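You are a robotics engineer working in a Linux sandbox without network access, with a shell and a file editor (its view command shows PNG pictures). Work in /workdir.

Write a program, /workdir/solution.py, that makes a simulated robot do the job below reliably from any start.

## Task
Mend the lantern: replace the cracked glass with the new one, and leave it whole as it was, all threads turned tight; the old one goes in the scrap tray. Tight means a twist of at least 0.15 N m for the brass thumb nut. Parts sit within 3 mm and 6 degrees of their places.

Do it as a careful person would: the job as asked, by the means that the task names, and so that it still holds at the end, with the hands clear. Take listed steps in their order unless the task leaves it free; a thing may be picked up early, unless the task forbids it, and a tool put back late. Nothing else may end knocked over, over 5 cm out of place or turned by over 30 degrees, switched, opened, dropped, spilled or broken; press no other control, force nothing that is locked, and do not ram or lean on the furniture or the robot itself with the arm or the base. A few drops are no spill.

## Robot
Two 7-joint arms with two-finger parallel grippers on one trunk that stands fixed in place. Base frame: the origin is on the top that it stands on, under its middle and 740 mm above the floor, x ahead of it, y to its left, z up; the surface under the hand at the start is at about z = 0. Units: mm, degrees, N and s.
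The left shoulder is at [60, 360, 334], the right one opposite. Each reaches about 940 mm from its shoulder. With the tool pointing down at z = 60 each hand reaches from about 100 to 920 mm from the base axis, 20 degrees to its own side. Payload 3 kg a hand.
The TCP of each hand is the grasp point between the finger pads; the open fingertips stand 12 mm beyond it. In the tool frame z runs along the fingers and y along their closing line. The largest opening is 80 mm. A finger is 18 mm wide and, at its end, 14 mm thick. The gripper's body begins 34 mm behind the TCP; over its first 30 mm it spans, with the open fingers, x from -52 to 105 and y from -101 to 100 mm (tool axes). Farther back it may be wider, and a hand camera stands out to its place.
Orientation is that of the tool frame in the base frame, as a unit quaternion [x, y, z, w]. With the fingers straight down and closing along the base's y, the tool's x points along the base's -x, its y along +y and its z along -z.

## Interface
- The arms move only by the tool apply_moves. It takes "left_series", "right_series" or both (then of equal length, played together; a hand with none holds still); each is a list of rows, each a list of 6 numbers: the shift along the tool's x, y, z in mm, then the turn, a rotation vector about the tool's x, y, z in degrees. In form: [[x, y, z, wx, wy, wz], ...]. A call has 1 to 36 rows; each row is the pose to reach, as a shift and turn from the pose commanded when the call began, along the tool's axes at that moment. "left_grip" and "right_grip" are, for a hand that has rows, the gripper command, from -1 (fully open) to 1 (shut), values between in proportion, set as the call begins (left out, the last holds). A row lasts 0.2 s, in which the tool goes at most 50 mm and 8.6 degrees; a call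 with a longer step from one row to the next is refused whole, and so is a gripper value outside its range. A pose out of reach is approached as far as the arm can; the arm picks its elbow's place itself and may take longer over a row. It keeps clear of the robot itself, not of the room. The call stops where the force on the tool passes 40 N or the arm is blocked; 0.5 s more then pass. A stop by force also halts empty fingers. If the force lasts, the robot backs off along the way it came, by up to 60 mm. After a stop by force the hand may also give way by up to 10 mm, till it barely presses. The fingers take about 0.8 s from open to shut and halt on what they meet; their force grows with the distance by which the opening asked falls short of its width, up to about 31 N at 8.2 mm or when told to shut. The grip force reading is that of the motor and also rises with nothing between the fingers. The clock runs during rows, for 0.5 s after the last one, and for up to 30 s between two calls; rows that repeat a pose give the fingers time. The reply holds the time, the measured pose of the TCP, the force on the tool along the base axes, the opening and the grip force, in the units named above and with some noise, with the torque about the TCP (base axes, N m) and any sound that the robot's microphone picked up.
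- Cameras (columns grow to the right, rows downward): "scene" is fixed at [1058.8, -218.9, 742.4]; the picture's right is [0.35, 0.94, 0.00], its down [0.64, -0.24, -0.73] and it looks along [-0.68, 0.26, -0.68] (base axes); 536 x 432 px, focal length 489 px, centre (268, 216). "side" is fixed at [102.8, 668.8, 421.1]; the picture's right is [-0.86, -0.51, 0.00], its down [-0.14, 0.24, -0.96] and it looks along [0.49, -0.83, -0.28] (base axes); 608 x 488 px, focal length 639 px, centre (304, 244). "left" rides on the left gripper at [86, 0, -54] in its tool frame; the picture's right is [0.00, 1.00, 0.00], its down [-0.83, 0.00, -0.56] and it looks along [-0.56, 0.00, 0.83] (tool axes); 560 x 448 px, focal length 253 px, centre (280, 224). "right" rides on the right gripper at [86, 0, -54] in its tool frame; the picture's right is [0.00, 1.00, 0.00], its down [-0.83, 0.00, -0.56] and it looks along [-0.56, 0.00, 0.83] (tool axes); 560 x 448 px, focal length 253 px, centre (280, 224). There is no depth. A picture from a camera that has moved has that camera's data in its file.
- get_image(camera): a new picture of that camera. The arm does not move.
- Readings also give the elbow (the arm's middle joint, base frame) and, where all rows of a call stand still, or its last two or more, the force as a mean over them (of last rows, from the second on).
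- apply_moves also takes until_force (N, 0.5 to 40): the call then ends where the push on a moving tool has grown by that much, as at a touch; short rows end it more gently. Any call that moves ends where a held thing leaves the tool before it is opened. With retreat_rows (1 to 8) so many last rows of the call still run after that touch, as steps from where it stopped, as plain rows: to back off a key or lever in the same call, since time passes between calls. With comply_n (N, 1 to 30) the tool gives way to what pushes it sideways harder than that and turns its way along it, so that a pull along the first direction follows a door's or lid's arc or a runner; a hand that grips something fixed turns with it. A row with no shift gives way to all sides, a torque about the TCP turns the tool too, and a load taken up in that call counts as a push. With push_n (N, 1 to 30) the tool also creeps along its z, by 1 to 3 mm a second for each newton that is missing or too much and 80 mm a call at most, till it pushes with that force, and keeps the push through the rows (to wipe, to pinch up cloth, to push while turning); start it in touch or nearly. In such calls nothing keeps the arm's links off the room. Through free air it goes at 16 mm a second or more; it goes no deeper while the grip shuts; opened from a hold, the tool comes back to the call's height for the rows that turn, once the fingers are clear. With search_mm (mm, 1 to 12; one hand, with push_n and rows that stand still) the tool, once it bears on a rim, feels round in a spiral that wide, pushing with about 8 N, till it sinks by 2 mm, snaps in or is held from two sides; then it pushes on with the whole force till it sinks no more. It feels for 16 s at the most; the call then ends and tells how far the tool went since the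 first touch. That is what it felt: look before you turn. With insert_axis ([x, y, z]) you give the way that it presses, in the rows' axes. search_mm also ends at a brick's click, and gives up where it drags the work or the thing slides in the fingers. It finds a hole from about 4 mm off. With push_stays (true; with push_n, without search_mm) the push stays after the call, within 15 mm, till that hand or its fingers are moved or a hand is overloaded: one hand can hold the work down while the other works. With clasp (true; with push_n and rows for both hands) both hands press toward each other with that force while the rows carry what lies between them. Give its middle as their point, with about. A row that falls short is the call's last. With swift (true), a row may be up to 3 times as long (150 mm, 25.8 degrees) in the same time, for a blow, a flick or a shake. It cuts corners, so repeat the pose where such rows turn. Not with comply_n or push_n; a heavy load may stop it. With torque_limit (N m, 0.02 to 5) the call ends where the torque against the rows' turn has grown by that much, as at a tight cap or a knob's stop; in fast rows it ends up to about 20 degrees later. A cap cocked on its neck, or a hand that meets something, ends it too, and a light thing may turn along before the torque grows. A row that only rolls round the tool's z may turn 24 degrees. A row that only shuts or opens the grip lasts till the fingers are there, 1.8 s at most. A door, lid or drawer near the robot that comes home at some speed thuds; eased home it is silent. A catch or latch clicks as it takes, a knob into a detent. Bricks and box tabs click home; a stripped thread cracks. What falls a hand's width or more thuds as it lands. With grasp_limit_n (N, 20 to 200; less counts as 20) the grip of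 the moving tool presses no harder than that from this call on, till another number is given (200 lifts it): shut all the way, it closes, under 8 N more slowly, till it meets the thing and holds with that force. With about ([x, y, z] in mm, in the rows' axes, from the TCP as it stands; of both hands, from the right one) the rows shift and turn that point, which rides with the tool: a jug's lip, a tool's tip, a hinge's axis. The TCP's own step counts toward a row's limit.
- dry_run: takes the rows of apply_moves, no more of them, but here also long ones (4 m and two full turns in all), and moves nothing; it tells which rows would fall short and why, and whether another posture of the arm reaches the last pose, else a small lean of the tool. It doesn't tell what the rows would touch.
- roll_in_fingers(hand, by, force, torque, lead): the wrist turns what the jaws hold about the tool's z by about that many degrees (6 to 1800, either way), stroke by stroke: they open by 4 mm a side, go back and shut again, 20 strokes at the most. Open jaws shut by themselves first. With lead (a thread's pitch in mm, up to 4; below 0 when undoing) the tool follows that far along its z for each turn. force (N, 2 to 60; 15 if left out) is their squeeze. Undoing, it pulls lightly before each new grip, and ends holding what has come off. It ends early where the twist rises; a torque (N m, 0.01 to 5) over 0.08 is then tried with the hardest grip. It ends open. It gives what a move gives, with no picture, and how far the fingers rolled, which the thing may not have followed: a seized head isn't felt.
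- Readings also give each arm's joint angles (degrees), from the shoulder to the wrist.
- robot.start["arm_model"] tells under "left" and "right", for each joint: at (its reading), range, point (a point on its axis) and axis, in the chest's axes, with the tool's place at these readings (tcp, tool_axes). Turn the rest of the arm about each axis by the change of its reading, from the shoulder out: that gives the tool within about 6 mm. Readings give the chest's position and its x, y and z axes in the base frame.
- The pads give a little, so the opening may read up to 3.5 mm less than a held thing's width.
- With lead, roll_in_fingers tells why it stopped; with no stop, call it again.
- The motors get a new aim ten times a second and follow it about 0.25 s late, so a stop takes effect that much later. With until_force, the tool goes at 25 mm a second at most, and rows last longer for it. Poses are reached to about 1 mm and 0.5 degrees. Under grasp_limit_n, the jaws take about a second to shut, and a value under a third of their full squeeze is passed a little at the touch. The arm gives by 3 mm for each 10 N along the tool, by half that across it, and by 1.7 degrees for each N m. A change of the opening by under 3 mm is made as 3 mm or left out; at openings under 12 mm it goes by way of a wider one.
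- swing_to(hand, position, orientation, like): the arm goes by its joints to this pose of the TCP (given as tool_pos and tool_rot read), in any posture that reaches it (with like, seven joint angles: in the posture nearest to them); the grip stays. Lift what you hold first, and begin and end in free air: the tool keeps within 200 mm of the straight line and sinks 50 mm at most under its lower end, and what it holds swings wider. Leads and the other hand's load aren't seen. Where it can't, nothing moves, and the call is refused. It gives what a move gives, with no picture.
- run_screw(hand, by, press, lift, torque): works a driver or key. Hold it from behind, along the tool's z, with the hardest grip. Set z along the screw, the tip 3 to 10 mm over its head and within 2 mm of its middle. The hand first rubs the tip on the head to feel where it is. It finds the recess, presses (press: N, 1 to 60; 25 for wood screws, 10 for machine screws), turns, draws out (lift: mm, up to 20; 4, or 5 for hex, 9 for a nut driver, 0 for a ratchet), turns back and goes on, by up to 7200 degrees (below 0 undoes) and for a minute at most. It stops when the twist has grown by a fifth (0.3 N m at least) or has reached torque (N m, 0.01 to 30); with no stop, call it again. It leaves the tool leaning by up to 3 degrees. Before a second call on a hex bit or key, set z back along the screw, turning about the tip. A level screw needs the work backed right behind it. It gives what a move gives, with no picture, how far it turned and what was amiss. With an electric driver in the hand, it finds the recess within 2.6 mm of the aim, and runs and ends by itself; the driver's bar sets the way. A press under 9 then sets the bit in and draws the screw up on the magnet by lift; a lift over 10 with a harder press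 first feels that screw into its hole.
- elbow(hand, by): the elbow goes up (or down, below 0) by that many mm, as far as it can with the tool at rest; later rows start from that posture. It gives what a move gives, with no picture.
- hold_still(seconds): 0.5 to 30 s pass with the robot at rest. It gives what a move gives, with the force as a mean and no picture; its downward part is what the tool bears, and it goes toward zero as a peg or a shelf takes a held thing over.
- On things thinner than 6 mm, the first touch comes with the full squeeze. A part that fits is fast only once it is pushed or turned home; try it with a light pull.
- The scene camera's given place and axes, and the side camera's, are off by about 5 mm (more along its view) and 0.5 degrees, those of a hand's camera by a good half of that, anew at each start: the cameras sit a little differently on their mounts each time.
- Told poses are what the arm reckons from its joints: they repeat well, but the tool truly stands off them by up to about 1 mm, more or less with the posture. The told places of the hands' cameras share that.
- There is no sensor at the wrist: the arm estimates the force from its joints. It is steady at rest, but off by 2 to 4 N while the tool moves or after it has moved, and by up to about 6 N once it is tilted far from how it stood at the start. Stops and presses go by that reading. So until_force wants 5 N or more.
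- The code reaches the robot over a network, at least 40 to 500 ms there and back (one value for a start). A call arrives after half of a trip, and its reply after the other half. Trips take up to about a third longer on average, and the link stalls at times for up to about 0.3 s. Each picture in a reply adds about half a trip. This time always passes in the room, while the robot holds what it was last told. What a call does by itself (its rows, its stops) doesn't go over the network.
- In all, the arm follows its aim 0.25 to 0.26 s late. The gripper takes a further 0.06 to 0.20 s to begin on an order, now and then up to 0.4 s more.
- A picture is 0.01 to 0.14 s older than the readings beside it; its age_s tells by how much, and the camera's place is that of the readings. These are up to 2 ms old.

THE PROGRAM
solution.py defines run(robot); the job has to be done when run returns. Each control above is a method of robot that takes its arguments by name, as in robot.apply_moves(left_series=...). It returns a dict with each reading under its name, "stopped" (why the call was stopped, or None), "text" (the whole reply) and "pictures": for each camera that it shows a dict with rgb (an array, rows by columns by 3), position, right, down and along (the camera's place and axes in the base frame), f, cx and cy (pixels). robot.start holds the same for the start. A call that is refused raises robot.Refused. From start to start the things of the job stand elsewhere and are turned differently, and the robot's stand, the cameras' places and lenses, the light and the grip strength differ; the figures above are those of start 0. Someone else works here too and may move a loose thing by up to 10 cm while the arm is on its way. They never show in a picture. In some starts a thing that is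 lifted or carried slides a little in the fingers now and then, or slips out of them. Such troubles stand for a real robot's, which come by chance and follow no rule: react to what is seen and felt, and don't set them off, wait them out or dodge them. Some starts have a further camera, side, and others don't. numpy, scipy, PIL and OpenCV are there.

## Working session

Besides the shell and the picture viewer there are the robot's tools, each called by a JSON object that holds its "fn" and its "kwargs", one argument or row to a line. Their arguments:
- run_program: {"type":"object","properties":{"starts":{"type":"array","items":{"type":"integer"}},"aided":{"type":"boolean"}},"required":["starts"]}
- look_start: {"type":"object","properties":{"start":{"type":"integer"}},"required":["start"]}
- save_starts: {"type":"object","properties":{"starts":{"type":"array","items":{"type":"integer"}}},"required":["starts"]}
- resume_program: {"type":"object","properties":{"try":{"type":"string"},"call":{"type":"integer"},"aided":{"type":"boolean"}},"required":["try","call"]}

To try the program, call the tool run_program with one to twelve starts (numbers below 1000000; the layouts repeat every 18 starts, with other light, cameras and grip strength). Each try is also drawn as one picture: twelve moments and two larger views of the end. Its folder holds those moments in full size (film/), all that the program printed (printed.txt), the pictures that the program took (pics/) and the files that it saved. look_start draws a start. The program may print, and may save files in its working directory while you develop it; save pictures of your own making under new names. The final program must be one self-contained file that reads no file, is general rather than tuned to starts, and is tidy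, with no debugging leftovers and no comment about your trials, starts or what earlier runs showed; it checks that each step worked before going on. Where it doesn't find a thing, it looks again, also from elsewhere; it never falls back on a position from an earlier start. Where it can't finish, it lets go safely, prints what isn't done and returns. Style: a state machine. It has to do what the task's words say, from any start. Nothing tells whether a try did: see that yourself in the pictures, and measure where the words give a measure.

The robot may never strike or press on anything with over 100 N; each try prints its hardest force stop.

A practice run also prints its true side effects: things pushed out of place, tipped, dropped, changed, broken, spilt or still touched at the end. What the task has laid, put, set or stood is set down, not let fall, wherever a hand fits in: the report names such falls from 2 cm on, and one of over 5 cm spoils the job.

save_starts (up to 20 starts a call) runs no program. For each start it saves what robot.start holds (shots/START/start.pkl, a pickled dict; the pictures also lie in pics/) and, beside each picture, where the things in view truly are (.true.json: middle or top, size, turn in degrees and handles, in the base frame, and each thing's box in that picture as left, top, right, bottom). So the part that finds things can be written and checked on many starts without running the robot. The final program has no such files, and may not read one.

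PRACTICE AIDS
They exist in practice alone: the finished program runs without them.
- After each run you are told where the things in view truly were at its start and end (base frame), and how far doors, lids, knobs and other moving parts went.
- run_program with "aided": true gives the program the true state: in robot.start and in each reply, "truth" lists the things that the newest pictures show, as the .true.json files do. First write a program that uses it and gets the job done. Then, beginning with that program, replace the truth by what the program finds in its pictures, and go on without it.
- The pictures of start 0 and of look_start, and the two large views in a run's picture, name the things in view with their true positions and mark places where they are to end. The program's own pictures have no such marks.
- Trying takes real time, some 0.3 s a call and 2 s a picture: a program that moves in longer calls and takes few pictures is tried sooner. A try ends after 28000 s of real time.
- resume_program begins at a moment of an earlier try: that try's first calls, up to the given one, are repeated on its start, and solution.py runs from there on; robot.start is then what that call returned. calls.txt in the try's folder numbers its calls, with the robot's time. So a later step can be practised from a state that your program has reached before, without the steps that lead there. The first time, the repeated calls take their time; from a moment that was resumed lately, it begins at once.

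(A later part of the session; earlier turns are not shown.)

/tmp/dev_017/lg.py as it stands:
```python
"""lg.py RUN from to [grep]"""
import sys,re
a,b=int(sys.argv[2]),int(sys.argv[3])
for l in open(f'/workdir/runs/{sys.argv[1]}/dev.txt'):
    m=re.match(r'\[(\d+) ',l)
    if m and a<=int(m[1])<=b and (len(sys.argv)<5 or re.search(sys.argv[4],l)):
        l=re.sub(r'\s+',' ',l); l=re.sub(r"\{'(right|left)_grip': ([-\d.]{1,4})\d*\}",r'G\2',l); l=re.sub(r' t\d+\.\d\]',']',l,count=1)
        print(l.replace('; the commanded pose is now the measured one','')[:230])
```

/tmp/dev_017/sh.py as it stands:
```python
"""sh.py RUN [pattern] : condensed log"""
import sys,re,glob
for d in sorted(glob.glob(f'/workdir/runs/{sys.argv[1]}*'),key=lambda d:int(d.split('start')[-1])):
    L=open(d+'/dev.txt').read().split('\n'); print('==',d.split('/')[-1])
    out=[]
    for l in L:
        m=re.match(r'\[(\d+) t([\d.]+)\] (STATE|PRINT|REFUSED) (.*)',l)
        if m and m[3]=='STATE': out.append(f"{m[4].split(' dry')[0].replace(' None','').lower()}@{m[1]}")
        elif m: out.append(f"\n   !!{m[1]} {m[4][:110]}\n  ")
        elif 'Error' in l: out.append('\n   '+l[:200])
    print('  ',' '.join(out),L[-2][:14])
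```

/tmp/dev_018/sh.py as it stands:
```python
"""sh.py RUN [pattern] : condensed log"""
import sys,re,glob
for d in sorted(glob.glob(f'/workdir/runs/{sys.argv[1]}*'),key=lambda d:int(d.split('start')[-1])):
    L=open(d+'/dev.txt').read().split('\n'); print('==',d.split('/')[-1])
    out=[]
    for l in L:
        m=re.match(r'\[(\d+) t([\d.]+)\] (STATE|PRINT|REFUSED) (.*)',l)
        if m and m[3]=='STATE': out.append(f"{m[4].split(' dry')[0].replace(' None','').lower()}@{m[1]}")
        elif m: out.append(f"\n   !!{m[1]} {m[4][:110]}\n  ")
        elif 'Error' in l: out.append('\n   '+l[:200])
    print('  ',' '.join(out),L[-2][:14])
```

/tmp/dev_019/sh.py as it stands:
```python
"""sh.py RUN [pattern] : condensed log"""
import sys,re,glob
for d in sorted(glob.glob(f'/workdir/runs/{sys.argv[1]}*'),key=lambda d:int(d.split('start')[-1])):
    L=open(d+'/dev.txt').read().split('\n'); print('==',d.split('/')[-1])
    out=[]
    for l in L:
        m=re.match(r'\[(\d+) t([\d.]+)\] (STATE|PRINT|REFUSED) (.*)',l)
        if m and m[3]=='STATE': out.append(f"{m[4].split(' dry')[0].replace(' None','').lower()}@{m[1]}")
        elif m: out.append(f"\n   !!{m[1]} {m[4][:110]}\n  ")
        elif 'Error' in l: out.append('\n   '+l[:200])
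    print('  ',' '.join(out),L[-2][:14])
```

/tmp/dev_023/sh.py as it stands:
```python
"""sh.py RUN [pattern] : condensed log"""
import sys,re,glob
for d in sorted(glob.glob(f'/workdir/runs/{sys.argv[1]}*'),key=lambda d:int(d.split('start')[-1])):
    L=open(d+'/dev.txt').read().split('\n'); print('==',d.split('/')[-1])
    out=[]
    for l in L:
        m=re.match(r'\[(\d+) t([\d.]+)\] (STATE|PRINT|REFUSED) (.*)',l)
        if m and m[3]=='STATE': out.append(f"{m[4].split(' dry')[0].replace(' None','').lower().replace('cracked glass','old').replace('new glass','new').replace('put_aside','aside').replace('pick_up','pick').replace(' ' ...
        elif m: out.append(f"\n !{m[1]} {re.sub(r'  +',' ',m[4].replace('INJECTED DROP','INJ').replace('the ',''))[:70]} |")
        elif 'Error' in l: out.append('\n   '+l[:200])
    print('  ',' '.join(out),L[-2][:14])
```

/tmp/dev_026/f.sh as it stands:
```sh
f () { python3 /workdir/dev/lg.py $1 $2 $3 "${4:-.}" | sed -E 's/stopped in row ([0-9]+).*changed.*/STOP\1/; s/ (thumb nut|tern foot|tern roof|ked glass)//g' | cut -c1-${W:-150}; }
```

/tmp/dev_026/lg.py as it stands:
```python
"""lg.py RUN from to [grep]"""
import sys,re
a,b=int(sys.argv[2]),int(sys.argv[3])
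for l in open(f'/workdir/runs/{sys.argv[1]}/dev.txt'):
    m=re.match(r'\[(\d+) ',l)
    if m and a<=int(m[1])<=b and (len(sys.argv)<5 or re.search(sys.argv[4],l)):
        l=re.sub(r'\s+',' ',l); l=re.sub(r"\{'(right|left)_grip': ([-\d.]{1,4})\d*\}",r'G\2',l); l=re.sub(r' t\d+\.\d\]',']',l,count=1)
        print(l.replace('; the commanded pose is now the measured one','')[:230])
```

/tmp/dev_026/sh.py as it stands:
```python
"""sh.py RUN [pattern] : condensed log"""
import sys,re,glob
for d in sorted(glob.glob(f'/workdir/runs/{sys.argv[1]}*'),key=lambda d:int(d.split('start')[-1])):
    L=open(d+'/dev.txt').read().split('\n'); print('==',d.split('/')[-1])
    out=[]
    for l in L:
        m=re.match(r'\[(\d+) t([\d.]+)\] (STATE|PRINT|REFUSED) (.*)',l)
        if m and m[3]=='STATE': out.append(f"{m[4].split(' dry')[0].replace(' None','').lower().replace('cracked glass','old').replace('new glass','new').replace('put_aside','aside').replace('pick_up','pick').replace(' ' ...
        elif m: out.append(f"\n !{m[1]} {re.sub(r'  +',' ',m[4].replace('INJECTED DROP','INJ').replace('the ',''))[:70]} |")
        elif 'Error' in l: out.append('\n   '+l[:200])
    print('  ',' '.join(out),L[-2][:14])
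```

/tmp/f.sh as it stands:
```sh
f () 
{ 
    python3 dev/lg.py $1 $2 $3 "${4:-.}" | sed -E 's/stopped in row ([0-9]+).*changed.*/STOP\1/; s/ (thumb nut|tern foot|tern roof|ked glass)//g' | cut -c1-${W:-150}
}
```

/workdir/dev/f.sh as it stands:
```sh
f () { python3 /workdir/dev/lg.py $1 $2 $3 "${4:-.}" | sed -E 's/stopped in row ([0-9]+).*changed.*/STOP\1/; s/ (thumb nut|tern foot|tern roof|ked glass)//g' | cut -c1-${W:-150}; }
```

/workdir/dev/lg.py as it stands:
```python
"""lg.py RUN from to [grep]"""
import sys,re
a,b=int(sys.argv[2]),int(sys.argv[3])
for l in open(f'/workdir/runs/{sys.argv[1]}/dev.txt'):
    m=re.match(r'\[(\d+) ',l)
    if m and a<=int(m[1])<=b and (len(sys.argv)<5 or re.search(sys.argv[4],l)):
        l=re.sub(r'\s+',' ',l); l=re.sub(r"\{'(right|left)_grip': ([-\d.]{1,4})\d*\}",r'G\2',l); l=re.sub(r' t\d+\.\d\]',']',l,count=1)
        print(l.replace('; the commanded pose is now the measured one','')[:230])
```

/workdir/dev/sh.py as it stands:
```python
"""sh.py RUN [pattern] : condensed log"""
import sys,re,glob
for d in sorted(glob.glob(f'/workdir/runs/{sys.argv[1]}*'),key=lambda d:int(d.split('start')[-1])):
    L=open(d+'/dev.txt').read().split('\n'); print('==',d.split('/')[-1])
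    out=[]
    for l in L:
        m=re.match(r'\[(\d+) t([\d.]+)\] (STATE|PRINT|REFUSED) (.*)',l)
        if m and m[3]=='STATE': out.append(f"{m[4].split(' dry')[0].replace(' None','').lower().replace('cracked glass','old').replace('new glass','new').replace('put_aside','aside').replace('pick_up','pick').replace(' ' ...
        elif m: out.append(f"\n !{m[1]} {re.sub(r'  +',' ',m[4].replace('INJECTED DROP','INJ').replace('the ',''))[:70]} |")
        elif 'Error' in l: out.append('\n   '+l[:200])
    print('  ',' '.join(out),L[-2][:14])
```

{"fn": "run_program", "kwargs": {
  "starts": [151,169,187,205,140,141,142,143,144,145,146,147],
  "aided": true
}}

```text
start 151: the program ran to its end; ended at 2190 s after 1597 calls; force stops 0; side effects: none; picture: runs/028_start151/film.png
truly, at the start (base frame, mm): glass middle [23.0, 198.0, 55.0], turned -44.0 degrees; lantern roof middle [247.0, 318.0, 161.0], turned -135.0 degrees; brass thumb nut middle [286.0, 357.0, 137.0], turned -135.0 degrees; brass thumb nut middle [209.0, 279.0, 137.0], turned -135.0 degrees; cracked glass middle [247.0, 318.0, 73.0], turned -135.0 degrees; lantern scrap top [337.0, 510.0, 4.0], turned -150.0 degrees; leaflet middle [470.0, 137.0, 133.0], turned -149.0 degrees; scrap tray middle [337.0, 510.0, 18.0], turned -150.0 degrees; lantern foot middle [247.0, 318.0, 71.0], turned -135.0 degrees
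truly, at the end (base frame, mm): glass middle [244.0, 319.0, 73.0], turned -50.0 degrees; lantern roof middle [244.0, 319.0, 161.0], turned -131.0 degrees; brass thumb nut middle [280.0, 362.0, 137.0], turned 3.0 degrees; brass thumb nut middle [208.0, 278.0, 137.0], turned -117.0 degrees; cracked glass middle [342.0, 518.0, 59.0], turned -118.0 degrees; lantern scrap top [337.0, 510.0, 4.0], turned -150.0 degrees; leaflet middle [492.0, 154.0, 133.0], turned -148.0 degrees
SEAT_ROOF: the roof left the fingers
SEAT_ROOF: the roof has slid in the fingers
PICK_UP: the right arm did not get there: stopped in row 2 (right hand): the arm was blocked (forearm on something outside); the commanded pose is now the measured one
SET_NUT: the right arm did not get there: out of reach
TIGHTEN: the right arm did not get there: out of reach
The lantern is mended, and the cracked glass is in the tray.

start 169: the program ran to its end; ended at 1583 s after 1214 calls; force stops 0; side effects: none; picture: runs/028_start169/film.png
truly, at the start (base frame, mm): glass middle [23.0, 198.0, 55.0], turned -44.0 degrees; lantern roof middle [247.0, 318.0, 161.0], turned -135.0 degrees; brass thumb nut middle [286.0, 357.0, 137.0], turned -135.0 degrees; brass thumb nut middle [209.0, 279.0, 137.0], turned -135.0 degrees; cracked glass middle [247.0, 318.0, 73.0], turned -135.0 degrees; lantern scrap top [337.0, 510.0, 4.0], turned -150.0 degrees; leaflet middle [470.0, 137.0, 133.0], turned -149.0 degrees; scrap tray middle [337.0, 510.0, 18.0], turned -150.0 degrees; lantern foot middle [247.0, 318.0, 71.0], turned -135.0 degrees
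truly, at the end (base frame, mm): glass middle [247.0, 311.0, 73.0], turned 166.0 degrees; lantern roof middle [248.0, 311.0, 161.0], turned -139.0 degrees; brass thumb nut middle [290.0, 347.0, 137.0], turned 83.0 degrees; brass thumb nut middle [206.0, 275.0, 137.0], turned -127.0 degrees; cracked glass middle [336.0, 509.0, 59.0], turned -38.0 degrees; lantern scrap top [337.0, 510.0, 4.0], turned -150.0 degrees; leaflet middle [470.0, 137.0, 133.0], turned -149.0 degrees
The lantern is mended, and the cracked glass is in the tray.

start 187: the program ran to its end; ended at 1384 s after 1335 calls; force stops 0; side effects: none; picture: runs/028_start187/film.png
truly, at the start (base frame, mm): glass middle [23.0, 198.0, 55.0], turned -44.0 degrees; lantern roof middle [247.0, 318.0, 161.0], turned -135.0 degrees; brass thumb nut middle [286.0, 357.0, 137.0], turned -135.0 degrees; brass thumb nut middle [209.0, 279.0, 137.0], turned -135.0 degrees; cracked glass middle [247.0, 318.0, 73.0], turned -135.0 degrees; lantern scrap top [337.0, 510.0, 4.0], turned -150.0 degrees; leaflet middle [470.0, 137.0, 133.0], turned -149.0 degrees; scrap tray middle [337.0, 510.0, 18.0], turned -150.0 degrees; lantern foot middle [247.0, 318.0, 71.0], turned -135.0 degrees
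truly, at the end (base frame, mm): glass middle [247.0, 322.0, 73.0], turned -51.0 degrees; lantern roof middle [246.0, 322.0, 161.0], turned -131.0 degrees; brass thumb nut middle [283.0, 363.0, 137.0], turned -97.0 degrees; brass thumb nut middle [210.0, 280.0, 137.0], turned -19.0 degrees; cracked glass middle [335.0, 507.0, 59.0], turned 120.0 degrees; lantern scrap top [337.0, 510.0, 4.0], turned -150.0 degrees; leaflet middle [470.0, 137.0, 133.0], turned -149.0 degrees
PICK_UP: the lantern is not where it was
The lantern is mended, and the cracked glass is in the tray.

start 205: the program ran to its end; ended at 1993 s after 1664 calls; force stops 0; side effects: none; picture: runs/028_start205/film.png
truly, at the start (base frame, mm): glass middle [23.0, 198.0, 55.0], turned -44.0 degrees; lantern roof middle [247.0, 318.0, 161.0], turned -135.0 degrees; brass thumb nut middle [286.0, 357.0, 137.0], turned -135.0 degrees; brass thumb nut middle [209.0, 279.0, 137.0], turned -135.0 degrees; cracked glass middle [247.0, 318.0, 73.0], turned -135.0 degrees; lantern scrap top [337.0, 510.0, 4.0], turned -150.0 degrees; leaflet middle [470.0, 137.0, 133.0], turned -149.0 degrees; scrap tray middle [337.0, 510.0, 18.0], turned -150.0 degrees
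truly, at the end (base frame, mm): glass middle [241.0, 318.0, 73.0], turned -48.0 degrees; lantern roof middle [242.0, 317.0, 161.0], turned -129.0 degrees; brass thumb nut middle [276.0, 360.0, 137.0], turned -120.0 degrees; brass thumb nut middle [206.0, 275.0, 137.0], turned -37.0 degrees; cracked glass middle [339.0, 513.0, 59.0], turned 159.0 degrees; lantern scrap top [337.0, 510.0, 4.0], turned -150.0 degrees; leaflet middle [470.0, 137.0, 133.0], turned -149.0 degrees; scrap tray middle [337.0, 510.0, 18.0], turned -150.0 degrees; lantern foot middle [241.0, 318.0, 71.0], turned -129.0 degrees
PICK_UP: the lantern is not where it was
SEAT_GLASS: the new glass does not go into its place
The lantern is mended, and the cracked glass is in the tray.

start 140: the program ran to its end; ended at 1671 s after 1037 calls; force stops 0; side effects: none; picture: runs/028_start140/film.png
truly, at the start (base frame, mm): glass middle [319.0, 72.0, 55.0], turned 102.0 degrees; lantern roof middle [389.0, -35.0, 161.0], turned 135.0 degrees; brass thumb nut middle [428.0, -74.0, 137.0], turned 135.0 degrees; brass thumb nut middle [350.0, 3.0, 137.0], turned 135.0 degrees; cracked glass middle [389.0, -35.0, 73.0], turned 135.0 degrees; lantern scrap top [635.0, -96.0, 4.0], turned 128.0 degrees; scrap tray middle [635.0, -96.0, 18.0], turned 128.0 degrees
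truly, at the end (base frame, mm): glass middle [384.0, -35.0, 73.0], turned -168.0 degrees; lantern roof middle [384.0, -35.0, 161.0], turned 140.0 degrees; brass thumb nut middle [427.0, -72.0, 137.0], turned -107.0 degrees; brass thumb nut middle [343.0, 0.0, 137.0], turned -168.0 degrees; cracked glass middle [639.0, -98.0, 59.0], turned 111.0 degrees; lantern scrap top [635.0, -96.0, 4.0], turned 128.0 degrees; leaflet middle [240.0, -212.0, 133.0], turned 146.0 degrees; lantern foot middle [385.0, -36.0, 71.0], turned 140.0 degrees
PUT_ASIDE: the nut left the fingers
PICK_UP: the nut has moved
TIGHTEN: the nut does not get tight
The lantern is mended, and the cracked glass is in the tray.

start 141: the program ran to its end; ended at 1144 s after 795 calls; force stops 0; side effects: none; picture: runs/028_start141/film.png
truly, at the start (base frame, mm): glass middle [445.0, 69.0, 55.0], turned -163.0 degrees; lantern roof middle [460.0, -106.0, 161.0], turned 135.0 degrees; brass thumb nut middle [499.0, -145.0, 137.0], turned 135.0 degrees; brass thumb nut middle [421.0, -67.0, 137.0], turned 135.0 degrees; cracked glass middle [460.0, -106.0, 73.0], turned 135.0 degrees; lantern scrap top [628.0, -291.0, 4.0], turned 147.0 degrees; leaflet middle [369.0, -372.0, 133.0], turned 126.0 degrees; scrap tray middle [628.0, -291.0, 18.0], turned 147.0 degrees; lantern foot middle [460.0, -106.0, 71.0], turned 135.0 degrees
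truly, at the end (base frame, mm): glass middle [460.0, -105.0, 73.0], turned -55.0 degrees; lantern roof middle [461.0, -106.0, 161.0], turned 135.0 degrees; brass thumb nut middle [499.0, -144.0, 137.0], turned -4.0 degrees; brass thumb nut middle [422.0, -66.0, 137.0], turned 54.0 degrees; cracked glass middle [621.0, -294.0, 59.0], turned 21.0 degrees; lantern scrap top [628.0, -291.0, 4.0], turned 147.0 degrees; leaflet middle [369.0, -372.0, 133.0], turned 126.0 degrees; lantern foot middle [460.0, -105.0, 71.0], turned 135.0 degrees
SEAT_ROOF: the roof left the fingers
The lantern is mended, and the cracked glass is in the tray.

start 142: the program ran to its end; ended at 2073 s after 1218 calls; force stops 0; side effects: none; picture: runs/028_start142/film.png
truly, at the start (base frame, mm): glass middle [363.0, 68.0, 55.0], turned -171.0 degrees; lantern roof middle [460.0, -35.0, 161.0], turned 135.0 degrees; brass thumb nut middle [499.0, -74.0, 137.0], turned 135.0 degrees; brass thumb nut middle [421.0, 4.0, 137.0], turned 135.0 degrees; cracked glass middle [460.0, -35.0, 73.0], turned 135.0 degrees; lantern scrap top [611.0, -198.0, 4.0], turned 164.0 degrees; scrap tray middle [611.0, -198.0, 18.0], turned 164.0 degrees; lantern foot middle [460.0, -35.0, 71.0], turned 135.0 degrees; leaflet middle [229.0, -167.0, 133.0], turned 142.0 degrees
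truly, at the end (base frame, mm): glass middle [456.0, -31.0, 73.0], turned -102.0 degrees; lantern roof middle [456.0, -31.0, 161.0], turned 130.0 degrees; brass thumb nut middle [552.0, 63.0, 6.0], turned -27.0 degrees; brass thumb nut middle [420.0, 10.0, 137.0], turned 119.0 degrees; cracked glass middle [610.0, -199.0, 59.0], turned 18.0 degrees; lantern scrap top [611.0, -198.0, 4.0], turned 164.0 degrees; lantern foot middle [456.0, -32.0, 71.0], turned 130.0 degrees; scrap tray middle [611.0, -198.0, 18.0], turned 164.0 degrees; leaflet middle [229.0, -167.0, 133.0], turned 142.0 degrees
PUT_ASIDE: the nut left the fingers
SEAT_ROOF: the roof left the fingers
PICK_UP: the nut left the fingers
SET_NUT: the nut left the fingers
SET_NUT: the nut left the fingers
PUT_ASIDE: the nut left the fingers
Not done: the nut is not tight.

start 143: the program ran to its end; ended at 627 s after 887 calls; force stops 0; side effects: none; picture: runs/028_start143/film.png
truly, at the start (base frame, mm): glass middle [194.0, 44.0, 55.0], turned 175.0 degrees; lantern roof middle [318.0, -35.0, 161.0], turned 135.0 degrees; brass thumb nut middle [357.0, -74.0, 137.0], turned 135.0 degrees; brass thumb nut middle [279.0, 4.0, 137.0], turned 135.0 degrees; cracked glass middle [318.0, -35.0, 73.0], turned 135.0 degrees; lantern scrap top [451.0, -172.0, 4.0], turned 154.0 degrees; leaflet middle [234.0, -270.0, 133.0], turned 136.0 degrees; scrap tray middle [451.0, -172.0, 18.0], turned 154.0 degrees
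truly, at the end (base frame, mm): glass middle [194.0, 44.0, 55.0], turned 175.0 degrees; lantern roof middle [247.0, 159.0, 33.0], turned -6.0 degrees; brass thumb nut middle [521.0, -12.0, 6.0], turned 145.0 degrees; brass thumb nut middle [413.0, 62.0, 6.0], turned -47.0 degrees; cracked glass middle [318.0, -34.0, 73.0], turned 135.0 degrees; lantern scrap top [451.0, -172.0, 4.0], turned 154.0 degrees; lantern foot middle [318.0, -36.0, 71.0], turned 135.0 degrees; scrap tray middle [451.0, -172.0, 18.0], turned 154.0 degrees; leaflet middle [234.0, -270.0, 133.0], turned 136.0 degrees
PUT_ASIDE: the nut left the fingers
PUT_ASIDE: the roof left the fingers
PUT_ASIDE: the right arm did not get there: out of reach
PICK_UP: the right arm finds no way
PICK_UP: the right arm finds no way
PICK_UP: the right arm finds no way
PICK_UP: the right arm finds no way
PICK_UP: the right arm finds no way
PICK_UP: the right arm finds no way
PICK_UP: the right arm finds no way
Not done: the cracked glass is not in its place; the new glass is not in its place; the roof is not in its place; the nut is not tight; the nut is not tight.

start 144: the program ran to its end; ended at 1679 s after 1087 calls; force stops 0; side effects: none; picture: runs/028_start144/film.png
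truly, at the start (base frame, mm): glass middle [233.0, 79.0, 55.0], turned 7.0 degrees; lantern roof middle [389.0, -35.0, 161.0], turned 135.0 degrees; brass thumb nut middle [428.0, -74.0, 137.0], turned 135.0 degrees; brass thumb nut middle [350.0, 4.0, 137.0], turned 135.0 degrees; cracked glass middle [389.0, -35.0, 73.0], turned 135.0 degrees; lantern scrap top [620.0, -150.0, 4.0], turned 154.0 degrees; scrap tray middle [620.0, -150.0, 18.0], turned 154.0 degrees
truly, at the end (base frame, mm): glass middle [389.0, -34.0, 73.0], turned 71.0 degrees; lantern roof middle [390.0, -34.0, 161.0], turned -46.0 degrees; brass thumb nut middle [353.0, 184.0, 6.0], turned 107.0 degrees; brass thumb nut middle [485.0, -202.0, 6.0], turned -105.0 degrees; cracked glass middle [624.0, -143.0, 59.0], turned 82.0 degrees; lantern scrap top [620.0, -150.0, 4.0], turned 154.0 degrees; scrap tray middle [620.0, -150.0, 18.0], turned 154.0 degrees; lantern foot middle [389.0, -34.0, 71.0], turned 135.0 degrees; leaflet middle [225.0, -255.0, 133.0], turned 126.0 degrees
PUT_ASIDE: the nut left the fingers
PUT_ASIDE: the nut does not stand where it should
SEAT_ROOF: the roof left the fingers
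SEAT_ROOF: the roof left the fingers
PICK_UP: the nut does not stand where it should
PUT_ASIDE: the nut does not stand where it should
PICK_UP: the fingers missed the nut
PUT_ASIDE: the nut left the fingers
PICK_UP: the nut does not stand where it should
PUT_ASIDE: the nut does not stand where it should
PICK_UP: the nut does not stand where it should
PUT_ASIDE: the nut does not stand where it should
PICK_UP: the nut does not stand where it should
PICK_UP: the nut does not stand where it should
PICK_UP: the nut does not stand where it should
Not done: the nut is not tight; the nut is not tight.

start 145: the program ran to its end; ended at 842 s after 571 calls; force stops 0; side effects: none; picture: runs/028_start145/film.png
truly, at the start (base frame, mm): glass middle [400.0, 156.0, 55.0], turned -89.0 degrees; lantern roof middle [460.0, -35.0, 161.0], turned 135.0 degrees; brass thumb nut middle [499.0, -74.0, 137.0], turned 135.0 degrees; brass thumb nut middle [421.0, 4.0, 137.0], turned 135.0 degrees; cracked glass middle [460.0, -35.0, 73.0], turned 135.0 degrees; lantern scrap top [539.0, -205.0, 4.0], turned 38.0 degrees; scrap tray middle [539.0, -205.0, 18.0], turned 38.0 degrees; lantern foot middle [460.0, -35.0, 71.0], turned 135.0 degrees; leaflet middle [218.0, -174.0, 133.0], turned 136.0 degrees
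truly, at the end (base frame, mm): glass middle [458.0, -36.0, 73.0], turned -7.0 degrees; lantern roof middle [391.0, -120.0, 45.0], turned 124.0 degrees; brass thumb nut middle [674.0, -133.0, 6.0], turned -163.0 degrees; brass thumb nut middle [661.0, -47.0, 6.0], turned -165.0 degrees; cracked glass middle [539.0, -212.0, 59.0], turned 79.0 degrees; lantern scrap top [539.0, -205.0, 4.0], turned 38.0 degrees; leaflet middle [212.0, -178.0, 133.0], turned 135.0 degrees; lantern foot middle [458.0, -36.0, 71.0], turned 137.0 degrees; scrap tray middle [539.0, -205.0, 18.0], turned 38.0 degrees
SEAT_ROOF: the roof left the fingers
PUT_ASIDE: the roof left the fingers
PICK_UP: the right arm finds no way
PICK_UP: the right arm finds no way
PICK_UP: the left arm finds no way
PICK_UP: the right arm finds no way
PICK_UP: the right arm finds no way
PICK_UP: the left arm finds no way
PICK_UP: the right arm finds no way
Not done: the roof is not in its place; the nut is not tight; the nut is not tight.

start 146: the program ran to its end; ended at 874 s after 629 calls; force stops 0; side effects: none; picture: runs/028_start146/film.png
truly, at the start (base frame, mm): glass middle [354.0, 132.0, 55.0], turned 0.0 degrees; lantern roof middle [460.0, -35.0, 161.0], turned 135.0 degrees; brass thumb nut middle [499.0, -74.0, 137.0], turned 135.0 degrees; brass thumb nut middle [421.0, 4.0, 137.0], turned 135.0 degrees; cracked glass middle [460.0, -35.0, 73.0], turned 135.0 degrees; lantern scrap top [639.0, -162.0, 4.0], turned 156.0 degrees; scrap tray middle [639.0, -162.0, 18.0], turned 156.0 degrees; lantern foot middle [460.0, -35.0, 71.0], turned 135.0 degrees; leaflet middle [250.0, -149.0, 133.0], turned 143.0 degrees
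truly, at the end (base frame, mm): glass middle [461.0, -34.0, 73.0], turned 84.0 degrees; lantern roof middle [391.0, -76.0, 77.0], turned -48.0 degrees; brass thumb nut middle [665.0, -10.0, 6.0], turned -57.0 degrees; brass thumb nut middle [450.0, 172.0, 6.0], turned 29.0 degrees; cracked glass middle [634.0, -167.0, 59.0], turned 43.0 degrees; lantern scrap top [639.0, -162.0, 4.0], turned 156.0 degrees; leaflet middle [250.0, -149.0, 133.0], turned 143.0 degrees; lantern foot middle [461.0, -35.0, 71.0], turned 134.0 degrees; scrap tray middle [639.0, -162.0, 18.0], turned 156.0 degrees
PICK_UP: the cracked glass left the fingers
SEAT_ROOF: the roof left the fingers
SEAT_ROOF: the roof left the fingers
PICK_UP: the right arm finds no way
PICK_UP: the right arm finds no way
PICK_UP: the left arm finds no way
PICK_UP: the right arm finds no way
PICK_UP: the right arm finds no way
PICK_UP: the left arm finds no way
PICK_UP: the right arm finds no way
Not done: the roof is not in its place; the nut is not tight; the nut is not tight.

start 147: the program ran to its end; ended at 1242 s after 858 calls; force stops 0; side effects: none; picture: runs/028_start147/film.png
truly, at the start (base frame, mm): glass middle [507.0, 138.0, 55.0], turned 4.0 degrees; lantern roof middle [495.0, -71.0, 161.0], turned 135.0 degrees; brass thumb nut middle [534.0, -110.0, 137.0], turned 135.0 degrees; brass thumb nut middle [456.0, -32.0, 137.0], turned 135.0 degrees; cracked glass middle [495.0, -71.0, 73.0], turned 135.0 degrees; lantern scrap top [712.0, -218.0, 4.0], turned 155.0 degrees; scrap tray middle [712.0, -218.0, 18.0], turned 155.0 degrees; lantern foot middle [495.0, -71.0, 71.0], turned 135.0 degrees; leaflet middle [279.0, -258.0, 133.0], turned 135.0 degrees
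truly, at the end (base frame, mm): glass middle [491.0, -76.0, 73.0], turned 115.0 degrees; lantern roof middle [493.0, -76.0, 161.0], turned 136.0 degrees; brass thumb nut middle [531.0, -115.0, 137.0], turned -27.0 degrees; brass thumb nut middle [452.0, -38.0, 137.0], turned -18.0 degrees; cracked glass middle [709.0, -218.0, 59.0], turned 14.0 degrees; lantern scrap top [712.0, -218.0, 4.0], turned 155.0 degrees
PUT_ASIDE: the roof left the fingers
SEAT_ROOF: the roof left the fingers
The lantern is mended, and the cracked glass is in the tray.
```

```bash
cd /workdir; python3 dev/sh.py 028 | grep -v "finds no way\|The lantern is" | sed -E 's/ (thumb nut|tern roof|glass) \[.*\| ([a-z_]+:)/ | \2/' | cut -c1-170 | awk '/^==/{p=($2!~/141|147|169/)} p' | grep -v "^   survey" | head -110
```

```text
== 028_start140
 !189 INJ nut [323.4, 204.2, 65.7] | 
 !190 PUT_ASIDE: nut left fingers | search:nut@192 
 !226 noted nut TABLE [322.3 203.4 6. ] tilt 0 axis 0 | unscrew:nut@226 aside:nut@353 pick:roof@362 aside:roof@376 pick:old@385 scrap:old@398 pick:new@409 seat_glass:new@
 !472 PICK_UP: nut has moved | pick:nut@474 set_nut:nut@487 tighten:nut@503 pick:nut@710 set_nut:nut@724 tighten:nut@740 
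 !1009 TIGHTEN: nut does not get tight | tighten:nut@1011 inspect@1028 done@1037 
== 028_start142
 !156 INJ nut [664.0, -21.9, 64.7] | 
 !157 PUT_ASIDE: nut left fingers | search:nut@159 
 !177 noted nut TABLE [658.6 -22.8 6. ] tilt 0 axis 0 | unscrew:nut@177 aside:nut@304 pick:roof@314 aside:roof@328 pick:old@337 scrap:old@349 pick:new@359 seat_glass:new@
 !403 INJ roof [519.3, 20.8, 228.7] | 
 !404 SEAT_ROOF: roof left fingers | search:roof@406 
 !424 noted roof TABLE [572.3 65.2 1.5] tilt 0 axis 0 | pick:roof@424 seat_roof:roof@439 pick:nut@453 set_nut:nut@466 tighten:nut@483 pick:nut@730 
 !743 PICK_UP: nut left fingers | search:nut@745 
 !763 noted nut TABLE [444.7 169.2 6. ] tilt 0 axis 0 | pick:nut@763 set_nut:nut@777 
 !779 SET_NUT: nut left fingers | search:nut@781 
 !799 noted nut TABLE [451.9 156.6 6. ] tilt 0 axis 0 | pick:nut@799 set_nut:nut@811 
 !813 SET_NUT: nut left fingers | search:nut@815 
 !833 noted nut ASTRAY [446. 150.2 12.9] tilt 87 axis -80 | pick:nut@833 aside:nut@845 pick:nut@854 aside:nut@868 pick:nut@877 aside:nut@888 pick:nut@897 aside:nut@911 pi
 !1174 PUT_ASIDE: nut left fingers | search:nut@1176 
 !1195 noted nut TABLE [553. 64.5 6. ] tilt 0 axis 0 | pick:nut@1195 aside:nut@1208 pick:nut@1217 
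 !1218 Not done: nut is not tight. | [1218 t2072.8]
== 028_start143
 !187 INJ nut [320.1, 5.5, 238.4] | 
 !188 PUT_ASIDE: nut left fingers | search:nut@190 
 !208 noted nut ASTRAY [322. 14.7 137. ] tilt 0 axis 0 | pick:nut@208 aside:nut@221 unscrew:nut@230 aside:nut@357 pick:roof@366 aside:roof@377 
 !381 INJ roof [316.7, 45.2, 222.3] | 
 !382 PUT_ASIDE: roof left fingers | search:roof@384 
 !402 noted roof ASTRAY [299.5 25.9 68. ] tilt 74 axis 77 | pick:roof@402 aside:roof@415 
 !427 PUT_ASIDE: right arm did not get there: out of reach | pick:old@429 
 !887 Not done: cracked glass is not in its place; new glass is not in its p | [887 t626.9] P
== 028_start144
 !191 PUT_ASIDE: nut left fingers | search:nut@193 
 !211 noted nut ASTRAY [352.9 165.5 12.8] tilt 88 axis -83 | pick:nut@211 aside:nut@223 
 !232 PUT_ASIDE: nut does not stand where it should | search:nut@234 
 !252 noted nut TABLE [414.2 117.6 6. ] tilt 0 axis 0  | unscrew:nut@252 aside:nut@379 pick:roof@389 aside:roof@401 pick:old@411 scrap:old@424 pick:new@434 seat_glass:new
 !483 INJ roof [406.8, -14.9, 226.4] | 
 !484 SEAT_ROOF: roof left fingers | search:roof@486 
 !513 noted roof ASTRAY [472.3 90.1 47.8] tilt 138 axis -59 | pick:roof@513 aside:roof@525 pick:roof@535 seat_roof:roof@549 
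 !553 INJ roof [388.0, -32.4, 228.7] | 
 !554 SEAT_ROOF: roof left fingers | search:roof@556 
 !565 noted roof LANTERN [390. -33.8 129.4] tilt 0 axis -41 | pick:nut@565 
 !577 PICK_UP: nut does not stand where it should | search:nut@579 
 !598 noted nut ASTRAY [407.8 119.6 8.8] tilt 14 axis -20 | pick:nut@598 aside:nut@611 
 !623 PUT_ASIDE: nut does not stand where it should | search:nut@625 
 !643 noted nut ASTRAY [ 471.8 -223. 6.9] tilt 4 axis -7 | pick:nut@643 
 !653 PICK_UP: fingers missed nut | search:nut@655 
 !673 noted nut ASTRAY [ 484.2 -149.9 7.6] tilt 3 axis -78 | pick:nut@673 aside:nut@688 pick:nut@698 aside:nut@721 pick:nut@730 aside:nut@751 pick:nut@760 aside:nut@783 
 !785 PUT_ASIDE: nut left fingers | search:nut@787 
 !807 noted nut TABLE [484.5 118.1 6. ] tilt 0 axis 0 | pick:nut@807 
 !826 PICK_UP: nut does not stand where it should | search:nut@828 
 !848 noted nut ASTRAY [484.3 117.2 8.2] tilt 10 axis 175 | pick:nut@848 aside:nut@860 
 !870 PUT_ASIDE: nut does not stand where it should | search:nut@872 
 !890 noted nut ASTRAY [ 473. -224.4 8.4] tilt 12 axis 11 | pick:nut@890 aside:nut@902 pick:nut@912 
 !915 PICK_UP: nut does not stand where it should | search:nut@917 
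 !935 noted nut ASTRAY [546.3 28.3 8.5] tilt 12 axis 11 | pick:nut@935 aside:nut@947 
 !957 PUT_ASIDE: nut does not stand where it should | search:nut@959 
 !977 noted nut TABLE [ 471.8 -225.4 6. ] tilt 0 axis 0 | pick:nut@977 
 !980 PICK_UP: nut does not stand where it should | search:nut@982 
 !1000 noted nut ASTRAY [ 471.6 -225.3 7.9] tilt 9 axis 153 | pick:nut@1000 aside:nut@1015 pick:nut@1024 
 !1041 PICK_UP: nut does not stand where it should | search:nut@1043 
 !1063 noted nut TABLE [ 484.9 -201. 6. ] tilt 0 axis 0 | pick:nut@1063 
 !1066 PICK_UP: nut does not stand where it should | search:nut@1068 
 !1086 noted nut TABLE [ 484.9 -201. 6. ] tilt 0 axis 0 | pick:nut@1086 
 !1087 Not done: nut is not tight; nut is not tight. | [1087 t1679.2]
== 028_start145
 !389 INJ roof [445.2, -28.5, 224.1] | 
 !390 SEAT_ROOF: roof left fingers | search:roof@392 
 !401 noted roof ASTRAY [431.1 -82.1 65.5] tilt 69 axis -132 | pick:roof@401 aside:roof@412 
 !416 INJ roof [406.5, -96.6, 264.3] | 
 !417 PUT_ASIDE: roof left fingers | search:roof@419 
 !437 noted roof ASTRAY [ 394.2 -116.2 14.9] tilt 11 axis -124 | pick:roof@437 
 !456 noted roof ASTRAY [ 394.3 -116.4 15.1] tilt 11 axis -124 | pick:roof@456 
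 !475 noted roof ASTRAY [ 394.4 -116.5 14.9] tilt 11 axis -125 | pick:roof@475 
 !494 noted roof ASTRAY [ 394.3 -116.3 14.8] tilt 11 axis -124 | pick:roof@494 
 !513 noted roof ASTRAY [ 394.5 -116.3 14.5] tilt 11 axis -125 | pick:roof@513 
 !532 noted roof ASTRAY [ 394.4 -116.2 14.9] tilt 11 axis -123 | pick:roof@532 
 !551 noted roof ASTRAY [ 394.3 -116.2 14.8] tilt 11 axis -125 | pick:roof@551 
 !570 noted roof ASTRAY [ 394.3 -116.1 15.2] tilt 11 axis -123 | pick:roof@570 
 !571 Not done: roof is not in its place; nut is not tight; nut is not tight | [571 t841.9] P
== 028_start146
 !335 PICK_UP: cracked glass left fingers | search:old@337 
 !346 noted cracked glass LANTERN [461.4 -33.7 72.8] tilt 1 axis -154 glass  | pick:old@346 scrap:old@360 pick:new@370 seat_glass:new@384 pick:roof@395 seat_roof:roof@410
 !414 INJ roof [439.4, 115.2, 157.8] | 
 !415 SEAT_ROOF: roof left fingers | search:roof@417 
 !435 noted roof ASTRAY [440.8 119.1 8.4] tilt 6 axis -107 | pick:roof@435 aside:roof@445 pick:roof@454 seat_roof:roof@465 
 !474 INJ roof [412.1, -82.7, 229.1] | 
 !475 SEAT_ROOF: roof left fingers | search:roof@477 
 !495 noted roof ASTRAY [415.6 -58.8 65.2] tilt 70 axis -146 | pick:roof@495 
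 !514 noted roof ASTRAY [415.7 -58.7 64.9] tilt 70 axis -146 | pick:roof@514 
 !533 noted roof ASTRAY [415.6 -58.8 65.3] tilt 70 axis -146 | pick:roof@533 
 !552 noted roof ASTRAY [415.7 -58.8 65.2] tilt 70 axis -146 | pick:roof@552 
 !571 noted roof ASTRAY [415.6 -58.8 65.4] tilt 70 axis -146 | pick:roof@571 
 !590 noted roof ASTRAY [415.6 -58.8 65.3] tilt 70 axis -146 | pick:roof@590 
 !609 noted roof ASTRAY [415.7 -58.6 65.1] tilt 70 axis -146 | pick:roof@609 
 !628 noted roof ASTRAY [415.6 -58.6 65.2] tilt 70 axis -146 | pick:roof@628 
 !629 Not done: roof is not in its place; nut is not tight; nut is not tight | [629 t874.0] P
== 028_start151
 !627 SEAT_ROOF: roof left fingers | search:roof@629 
 !647 noted roof TABLE [489.2 -95.3 1.5] tilt 0 axis 0 | pick:roof@647 seat_roof:roof@663 
 !681 SEAT_ROOF: roof has slid in fingers | aside:roof@682 pick:roof@693 seat_roof:roof@706 pick:nut@730 set_nut:nut@742 tighten:nut@759 pick:nut@932 
 !940 PICK_UP: right arm did not get there: stopped in row 2 (right hand): a | pick:nut@942 set_nut:nut@952 
 !1037 SET_NUT: right arm did not get there: out of reach | set_nut:nut@1038 tighten:nut@1133 
 !1317 TIGHTEN: right arm did not get there: out of reach | inspect@1319 done@1597 
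== 028_start187
 !431 PICK_UP: lantern is not where it was | look_again@432 pick:old@511 aside:old@523 pick:old@532 scrap:old@555 pick:new@565 seat_glass:new@583 pick:roof@684 seat_roof:
== 028_start205
 !434 PICK_UP: lantern is not where it was | look_again@435 pick:old@514 aside:old@528 pick:old@537 scrap:old@562 pick:new@573 seat_glass:new@591 
 !689 SEAT_GLASS: new glass does not go into its place | aside:new@690 pick:new@700 seat_glass:new@714 pick:roof@728 seat_roof:roof@742 pick:nut@768 set_nut:nut@782 tight
```

```bash
cd /workdir; . dev/f.sh; W=175 f 028_start142 738 878 | grep -v "dry r\|guesses\|best_fit" | grep -v "^\[[0-9]*\] r [0-9]* G-1.0" | grep -v "r 2 \[" | awk 'NR<8 || /STATE|fit|PRINT|G1.0|left the/' | uniq -w 22 | head -60
```

```text
[738] fit NUT [130] [444.7 168.7 0. ] y-162.1 t0.0 d[-0.1 0.1 0. ] s1.00 ok [445.0, 168.0, 6.0] y-140.0 t0 | [420.0, 10.0, 137.0] y119.0 t0 
[742] r 1 G1.0 [444.8 168.9 15.4] y29.5 tilt0.3 F[0.1, 0.3, 0.7] Tz0.0 w23.7 g31.5 
[743] r 5 {'until_force': 12.0} [445.2 168.9 30.7] y29.5 tilt0.3 F[-0.7, -0.5, -0.4] Tz-0.06 w0.0 g23.9 stopped in row 5 (right hand): the held thing left the tool 
[743] PRINT PICK_UP: the nut left the fingers 
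[744] r 1 G0.75 [445.1 168.9 30.5] y29.5 tilt0.3 F[-0.7, -0.6, -0.3] Tz-0.04 w9.9 g0.1 
[745] r 3 {'until_force': 15.0} [444.9 168.8 40.8] y29.5 tilt0.3 F[-0.1, 0.8, -0.7] Tz-0.04 w9.9 g0.0 
[745] STATE SEARCH nut dry 39 real 1391 cpu 22 
[763] fit NUT [134, 135, 136] [444.7 169.2 -0.6] y0.0 t0.0 d[ 0.3 0.6 -1.7] s0.93 ok [445.0, 169.0, 6.0] y-135.0 t0 | [420.0, 10.0, 137.0] y119.0 t0 
[763] PRINT noted nut TABLE [444.7 169.2 6. ] tilt 0 axis 0 [445.0, 169.0, 6.0] y-135.0 t0 | [420.0, 10.0, 137.0] y119.0 t0 
[763] STATE PICK_UP nut dry 45 real 1419 cpu 23 
[766] fit NUT [137] [444.3 169.3 0. ] y0.0 t0.0 d[-0.4 0.1 0. ] s0.93 ok [445.0, 169.0, 6.0] y-135.0 t0 | [420.0, 10.0, 137.0] y119.0 t0 
[771] fit NUT [138] [444.2 169.3 0. ] y0.0 t0.0 d[-0.1 -0. 0. ] s1.00 ok [445.0, 169.0, 6.0] y-135.0 t0 | [420.0, 10.0, 137.0] y119.0 t0 
[775] r 1 G1.0 [444.5 169.1 14.8] y30.1 tilt0.1 F[-0.3, -0.6, 1.3] Tz0.04 w22.5 g32.1 
[777] fit NUT [139] [444. 170.3 16. ] y30.1 t0.4 d[-0.1 0.6 -0.1] s0.98 ok [444.0, 170.0, 22.0] y-125.0 t0 | [420.0, 10.0, 137.0] y119.0 t0 
[777] STATE SET_NUT nut dry 46 real 1439 cpu 24 
[779] r 36 [450.1 156.4 105.8] y33.5 tilt0.1 F[0.7, -0.6, 0.2] Tz-0.18 w0.0 g24.1 stopped in row 9 (right hand): the held thing left the tool 
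[779] PRINT SET_NUT: the nut left the fingers 
[781] STATE SEARCH nut dry 47 real 1445 cpu 24 
[799] fit NUT [143, 144, 145] [451.9 156.6 -0.4] y0.0 t0.0 d[-0.1 0.6 -1.4] s0.90 ok [452.0, 156.0, 6.0] y-122.0 t0 | [420.0, 10.0, 137.0] y119.0 t0 
[799] PRINT noted nut TABLE [451.9 156.6 6. ] tilt 0 axis 0 [452.0, 156.0, 6.0] y-122.0 t0 | [420.0, 10.0, 137.0] y119.0 t0 
[799] STATE PICK_UP nut dry 53 real 1471 cpu 25 
[802] fit NUT [146] [452. 156.6 0. ] y0.0 t0.0 d[ 0.1 -0. 0. ] s0.95 ok [452.0, 156.0, 6.0] y-122.0 t0 | [420.0, 10.0, 137.0] y119.0 t0 
[805] fit NUT [147] [451.8 156.7 0. ] y0.0 t0.0 d[-0.2 0.1 0. ] s1.00 ok [452.0, 156.0, 6.0] y-122.0 t0 | [420.0, 10.0, 137.0] y119.0 t0 
[809] r 1 G1.0 [451.2 156.2 14.7] y16.8 tilt0.1 F[-0.4, -0.7, 0.9] Tz-0.16 w24.2 g32.0 
[811] fit NUT [148] [452. 157.4 16.2] y16.7 t0.2 d[-0.1 0.5 -0.1] s0.96 ok [452.0, 157.0, 22.0] y-122.0 t0 | [420.0, 10.0, 137.0] y119.0 t0 
[811] STATE SET_NUT nut dry 54 real 1489 cpu 25 
[813] r 36 [451.6 156.1 104.8] y16.7 tilt0.3 F[-0.3, -1.0, -0.4] Tz-0.18 w0.0 g16.2 stopped in row 5 (right hand): the held thing left the tool 
[813] PRINT SET_NUT: the nut left the fingers 
[815] STATE SEARCH nut dry 55 real 1494 cpu 25 
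[833] fit NUT [152, 153, 154] [446.1 150.3 -1.6] y0.0 t0.0 d[-0.7 -0.2 -8.3] s0.35 BAD [447.0, 150.0, 12.0] y-171.0 t90 | [420.0, 10.0, 137.0] y119.0 t0 
[833] PRINT noted nut ASTRAY [446. 150.2 12.9] tilt 87 axis -80 [447.0, 150.0, 12.0] y-171.0 t90 | [420.0, 10.0, 137.0] y119.0 t0 
[833] STATE PICK_UP nut dry 61 real 1522 cpu 27 
[843] r 1 G1.0 [446.8 149.9 22.1] y-260.5 tilt36.7 F[-0.7, -1.7, 0.7] Tz0.17 w22.5 g31.4 
[845] fit NUT [155] [446.8 143.7 28.5] y-260.4 t86.7 d[ 0.2 0.2 -0.2] s0.31 BAD [446.0, 150.0, 27.0] y-171.0 t90 | [420.0, 10.0, 137.0] y119.0 t0 
[845] STATE PUT_ASIDE nut dry 62 real 1541 cpu 27 
[848] fit NUT [156] [588.7 -8.8 31. ] y-170.5 t30.2 d[-0. 0.1 -0.3] s0.38 BAD [584.0, -9.0, 35.0] y-61.0 t33 | [420.0, 10.0, 137.0] y119.0 t0 
[854] fit NUT [157] [587.2 -7.7 0. ] y-170.5 t0.0 d[-1.4 0.5 0. ] s0.90 ok [587.0, -8.0, 6.0] y-58.0 t0 | [420.0, 10.0, 137.0] y119.0 t0 
[854] STATE PICK_UP nut dry 63 real 1567 cpu 29 
[857] fit NUT [158] [587.2 -7.1 0. ] y-170.5 t0.0 d[-0. 0.6 0. ] s0.86 ok [587.0, -8.0, 6.0] y-58.0 t0 | [420.0, 10.0, 137.0] y119.0 t0 
[862] fit NUT [159] [587.3 -7.5 0. ] y-170.5 t0.0 d[ 0.1 -0.4 0. ] s0.97 ok [587.0, -8.0, 6.0] y-58.0 t0 | [420.0, 10.0, 137.0] y119.0 t0 
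[866] r 1 G1.0 [587.4 -7.9 16.1] y-134.2 tilt12.3 F[-0.6, -0.9, 1.8] Tz0.06 w23.5 g31.9 
[868] fit NUT [160] [587.2 -7.7 15.7] y-134.2 t0.5 d[-0.2 -0.1 -0.4] s1.00 ok [587.0, -8.0, 22.0] y-58.0 t0 | [420.0, 10.0, 137.0] y119.0 t0 
[868] STATE PUT_ASIDE nut dry 64 real 1586 cpu 29 
[871] fit NUT [161] [552.5 63.3 25.4] y-139.0 t0.2 d[ 0.1 -0.2 -0.1] s1.00 ok [553.0, 63.0, 32.0] y-63.0 t0 | [420.0, 10.0, 137.0] y119.0 t0 
[877] fit NUT [162] [552.8 64.3 0. ] y-139.2 t0.0 d[0.3 0.4 0. ] s1.00 ok [552.0, 64.0, 6.0] y-73.0 t0 | [420.0, 10.0, 137.0] y119.0 t0 
[877] STATE PICK_UP nut dry 65 real 1609 cpu 30 
```

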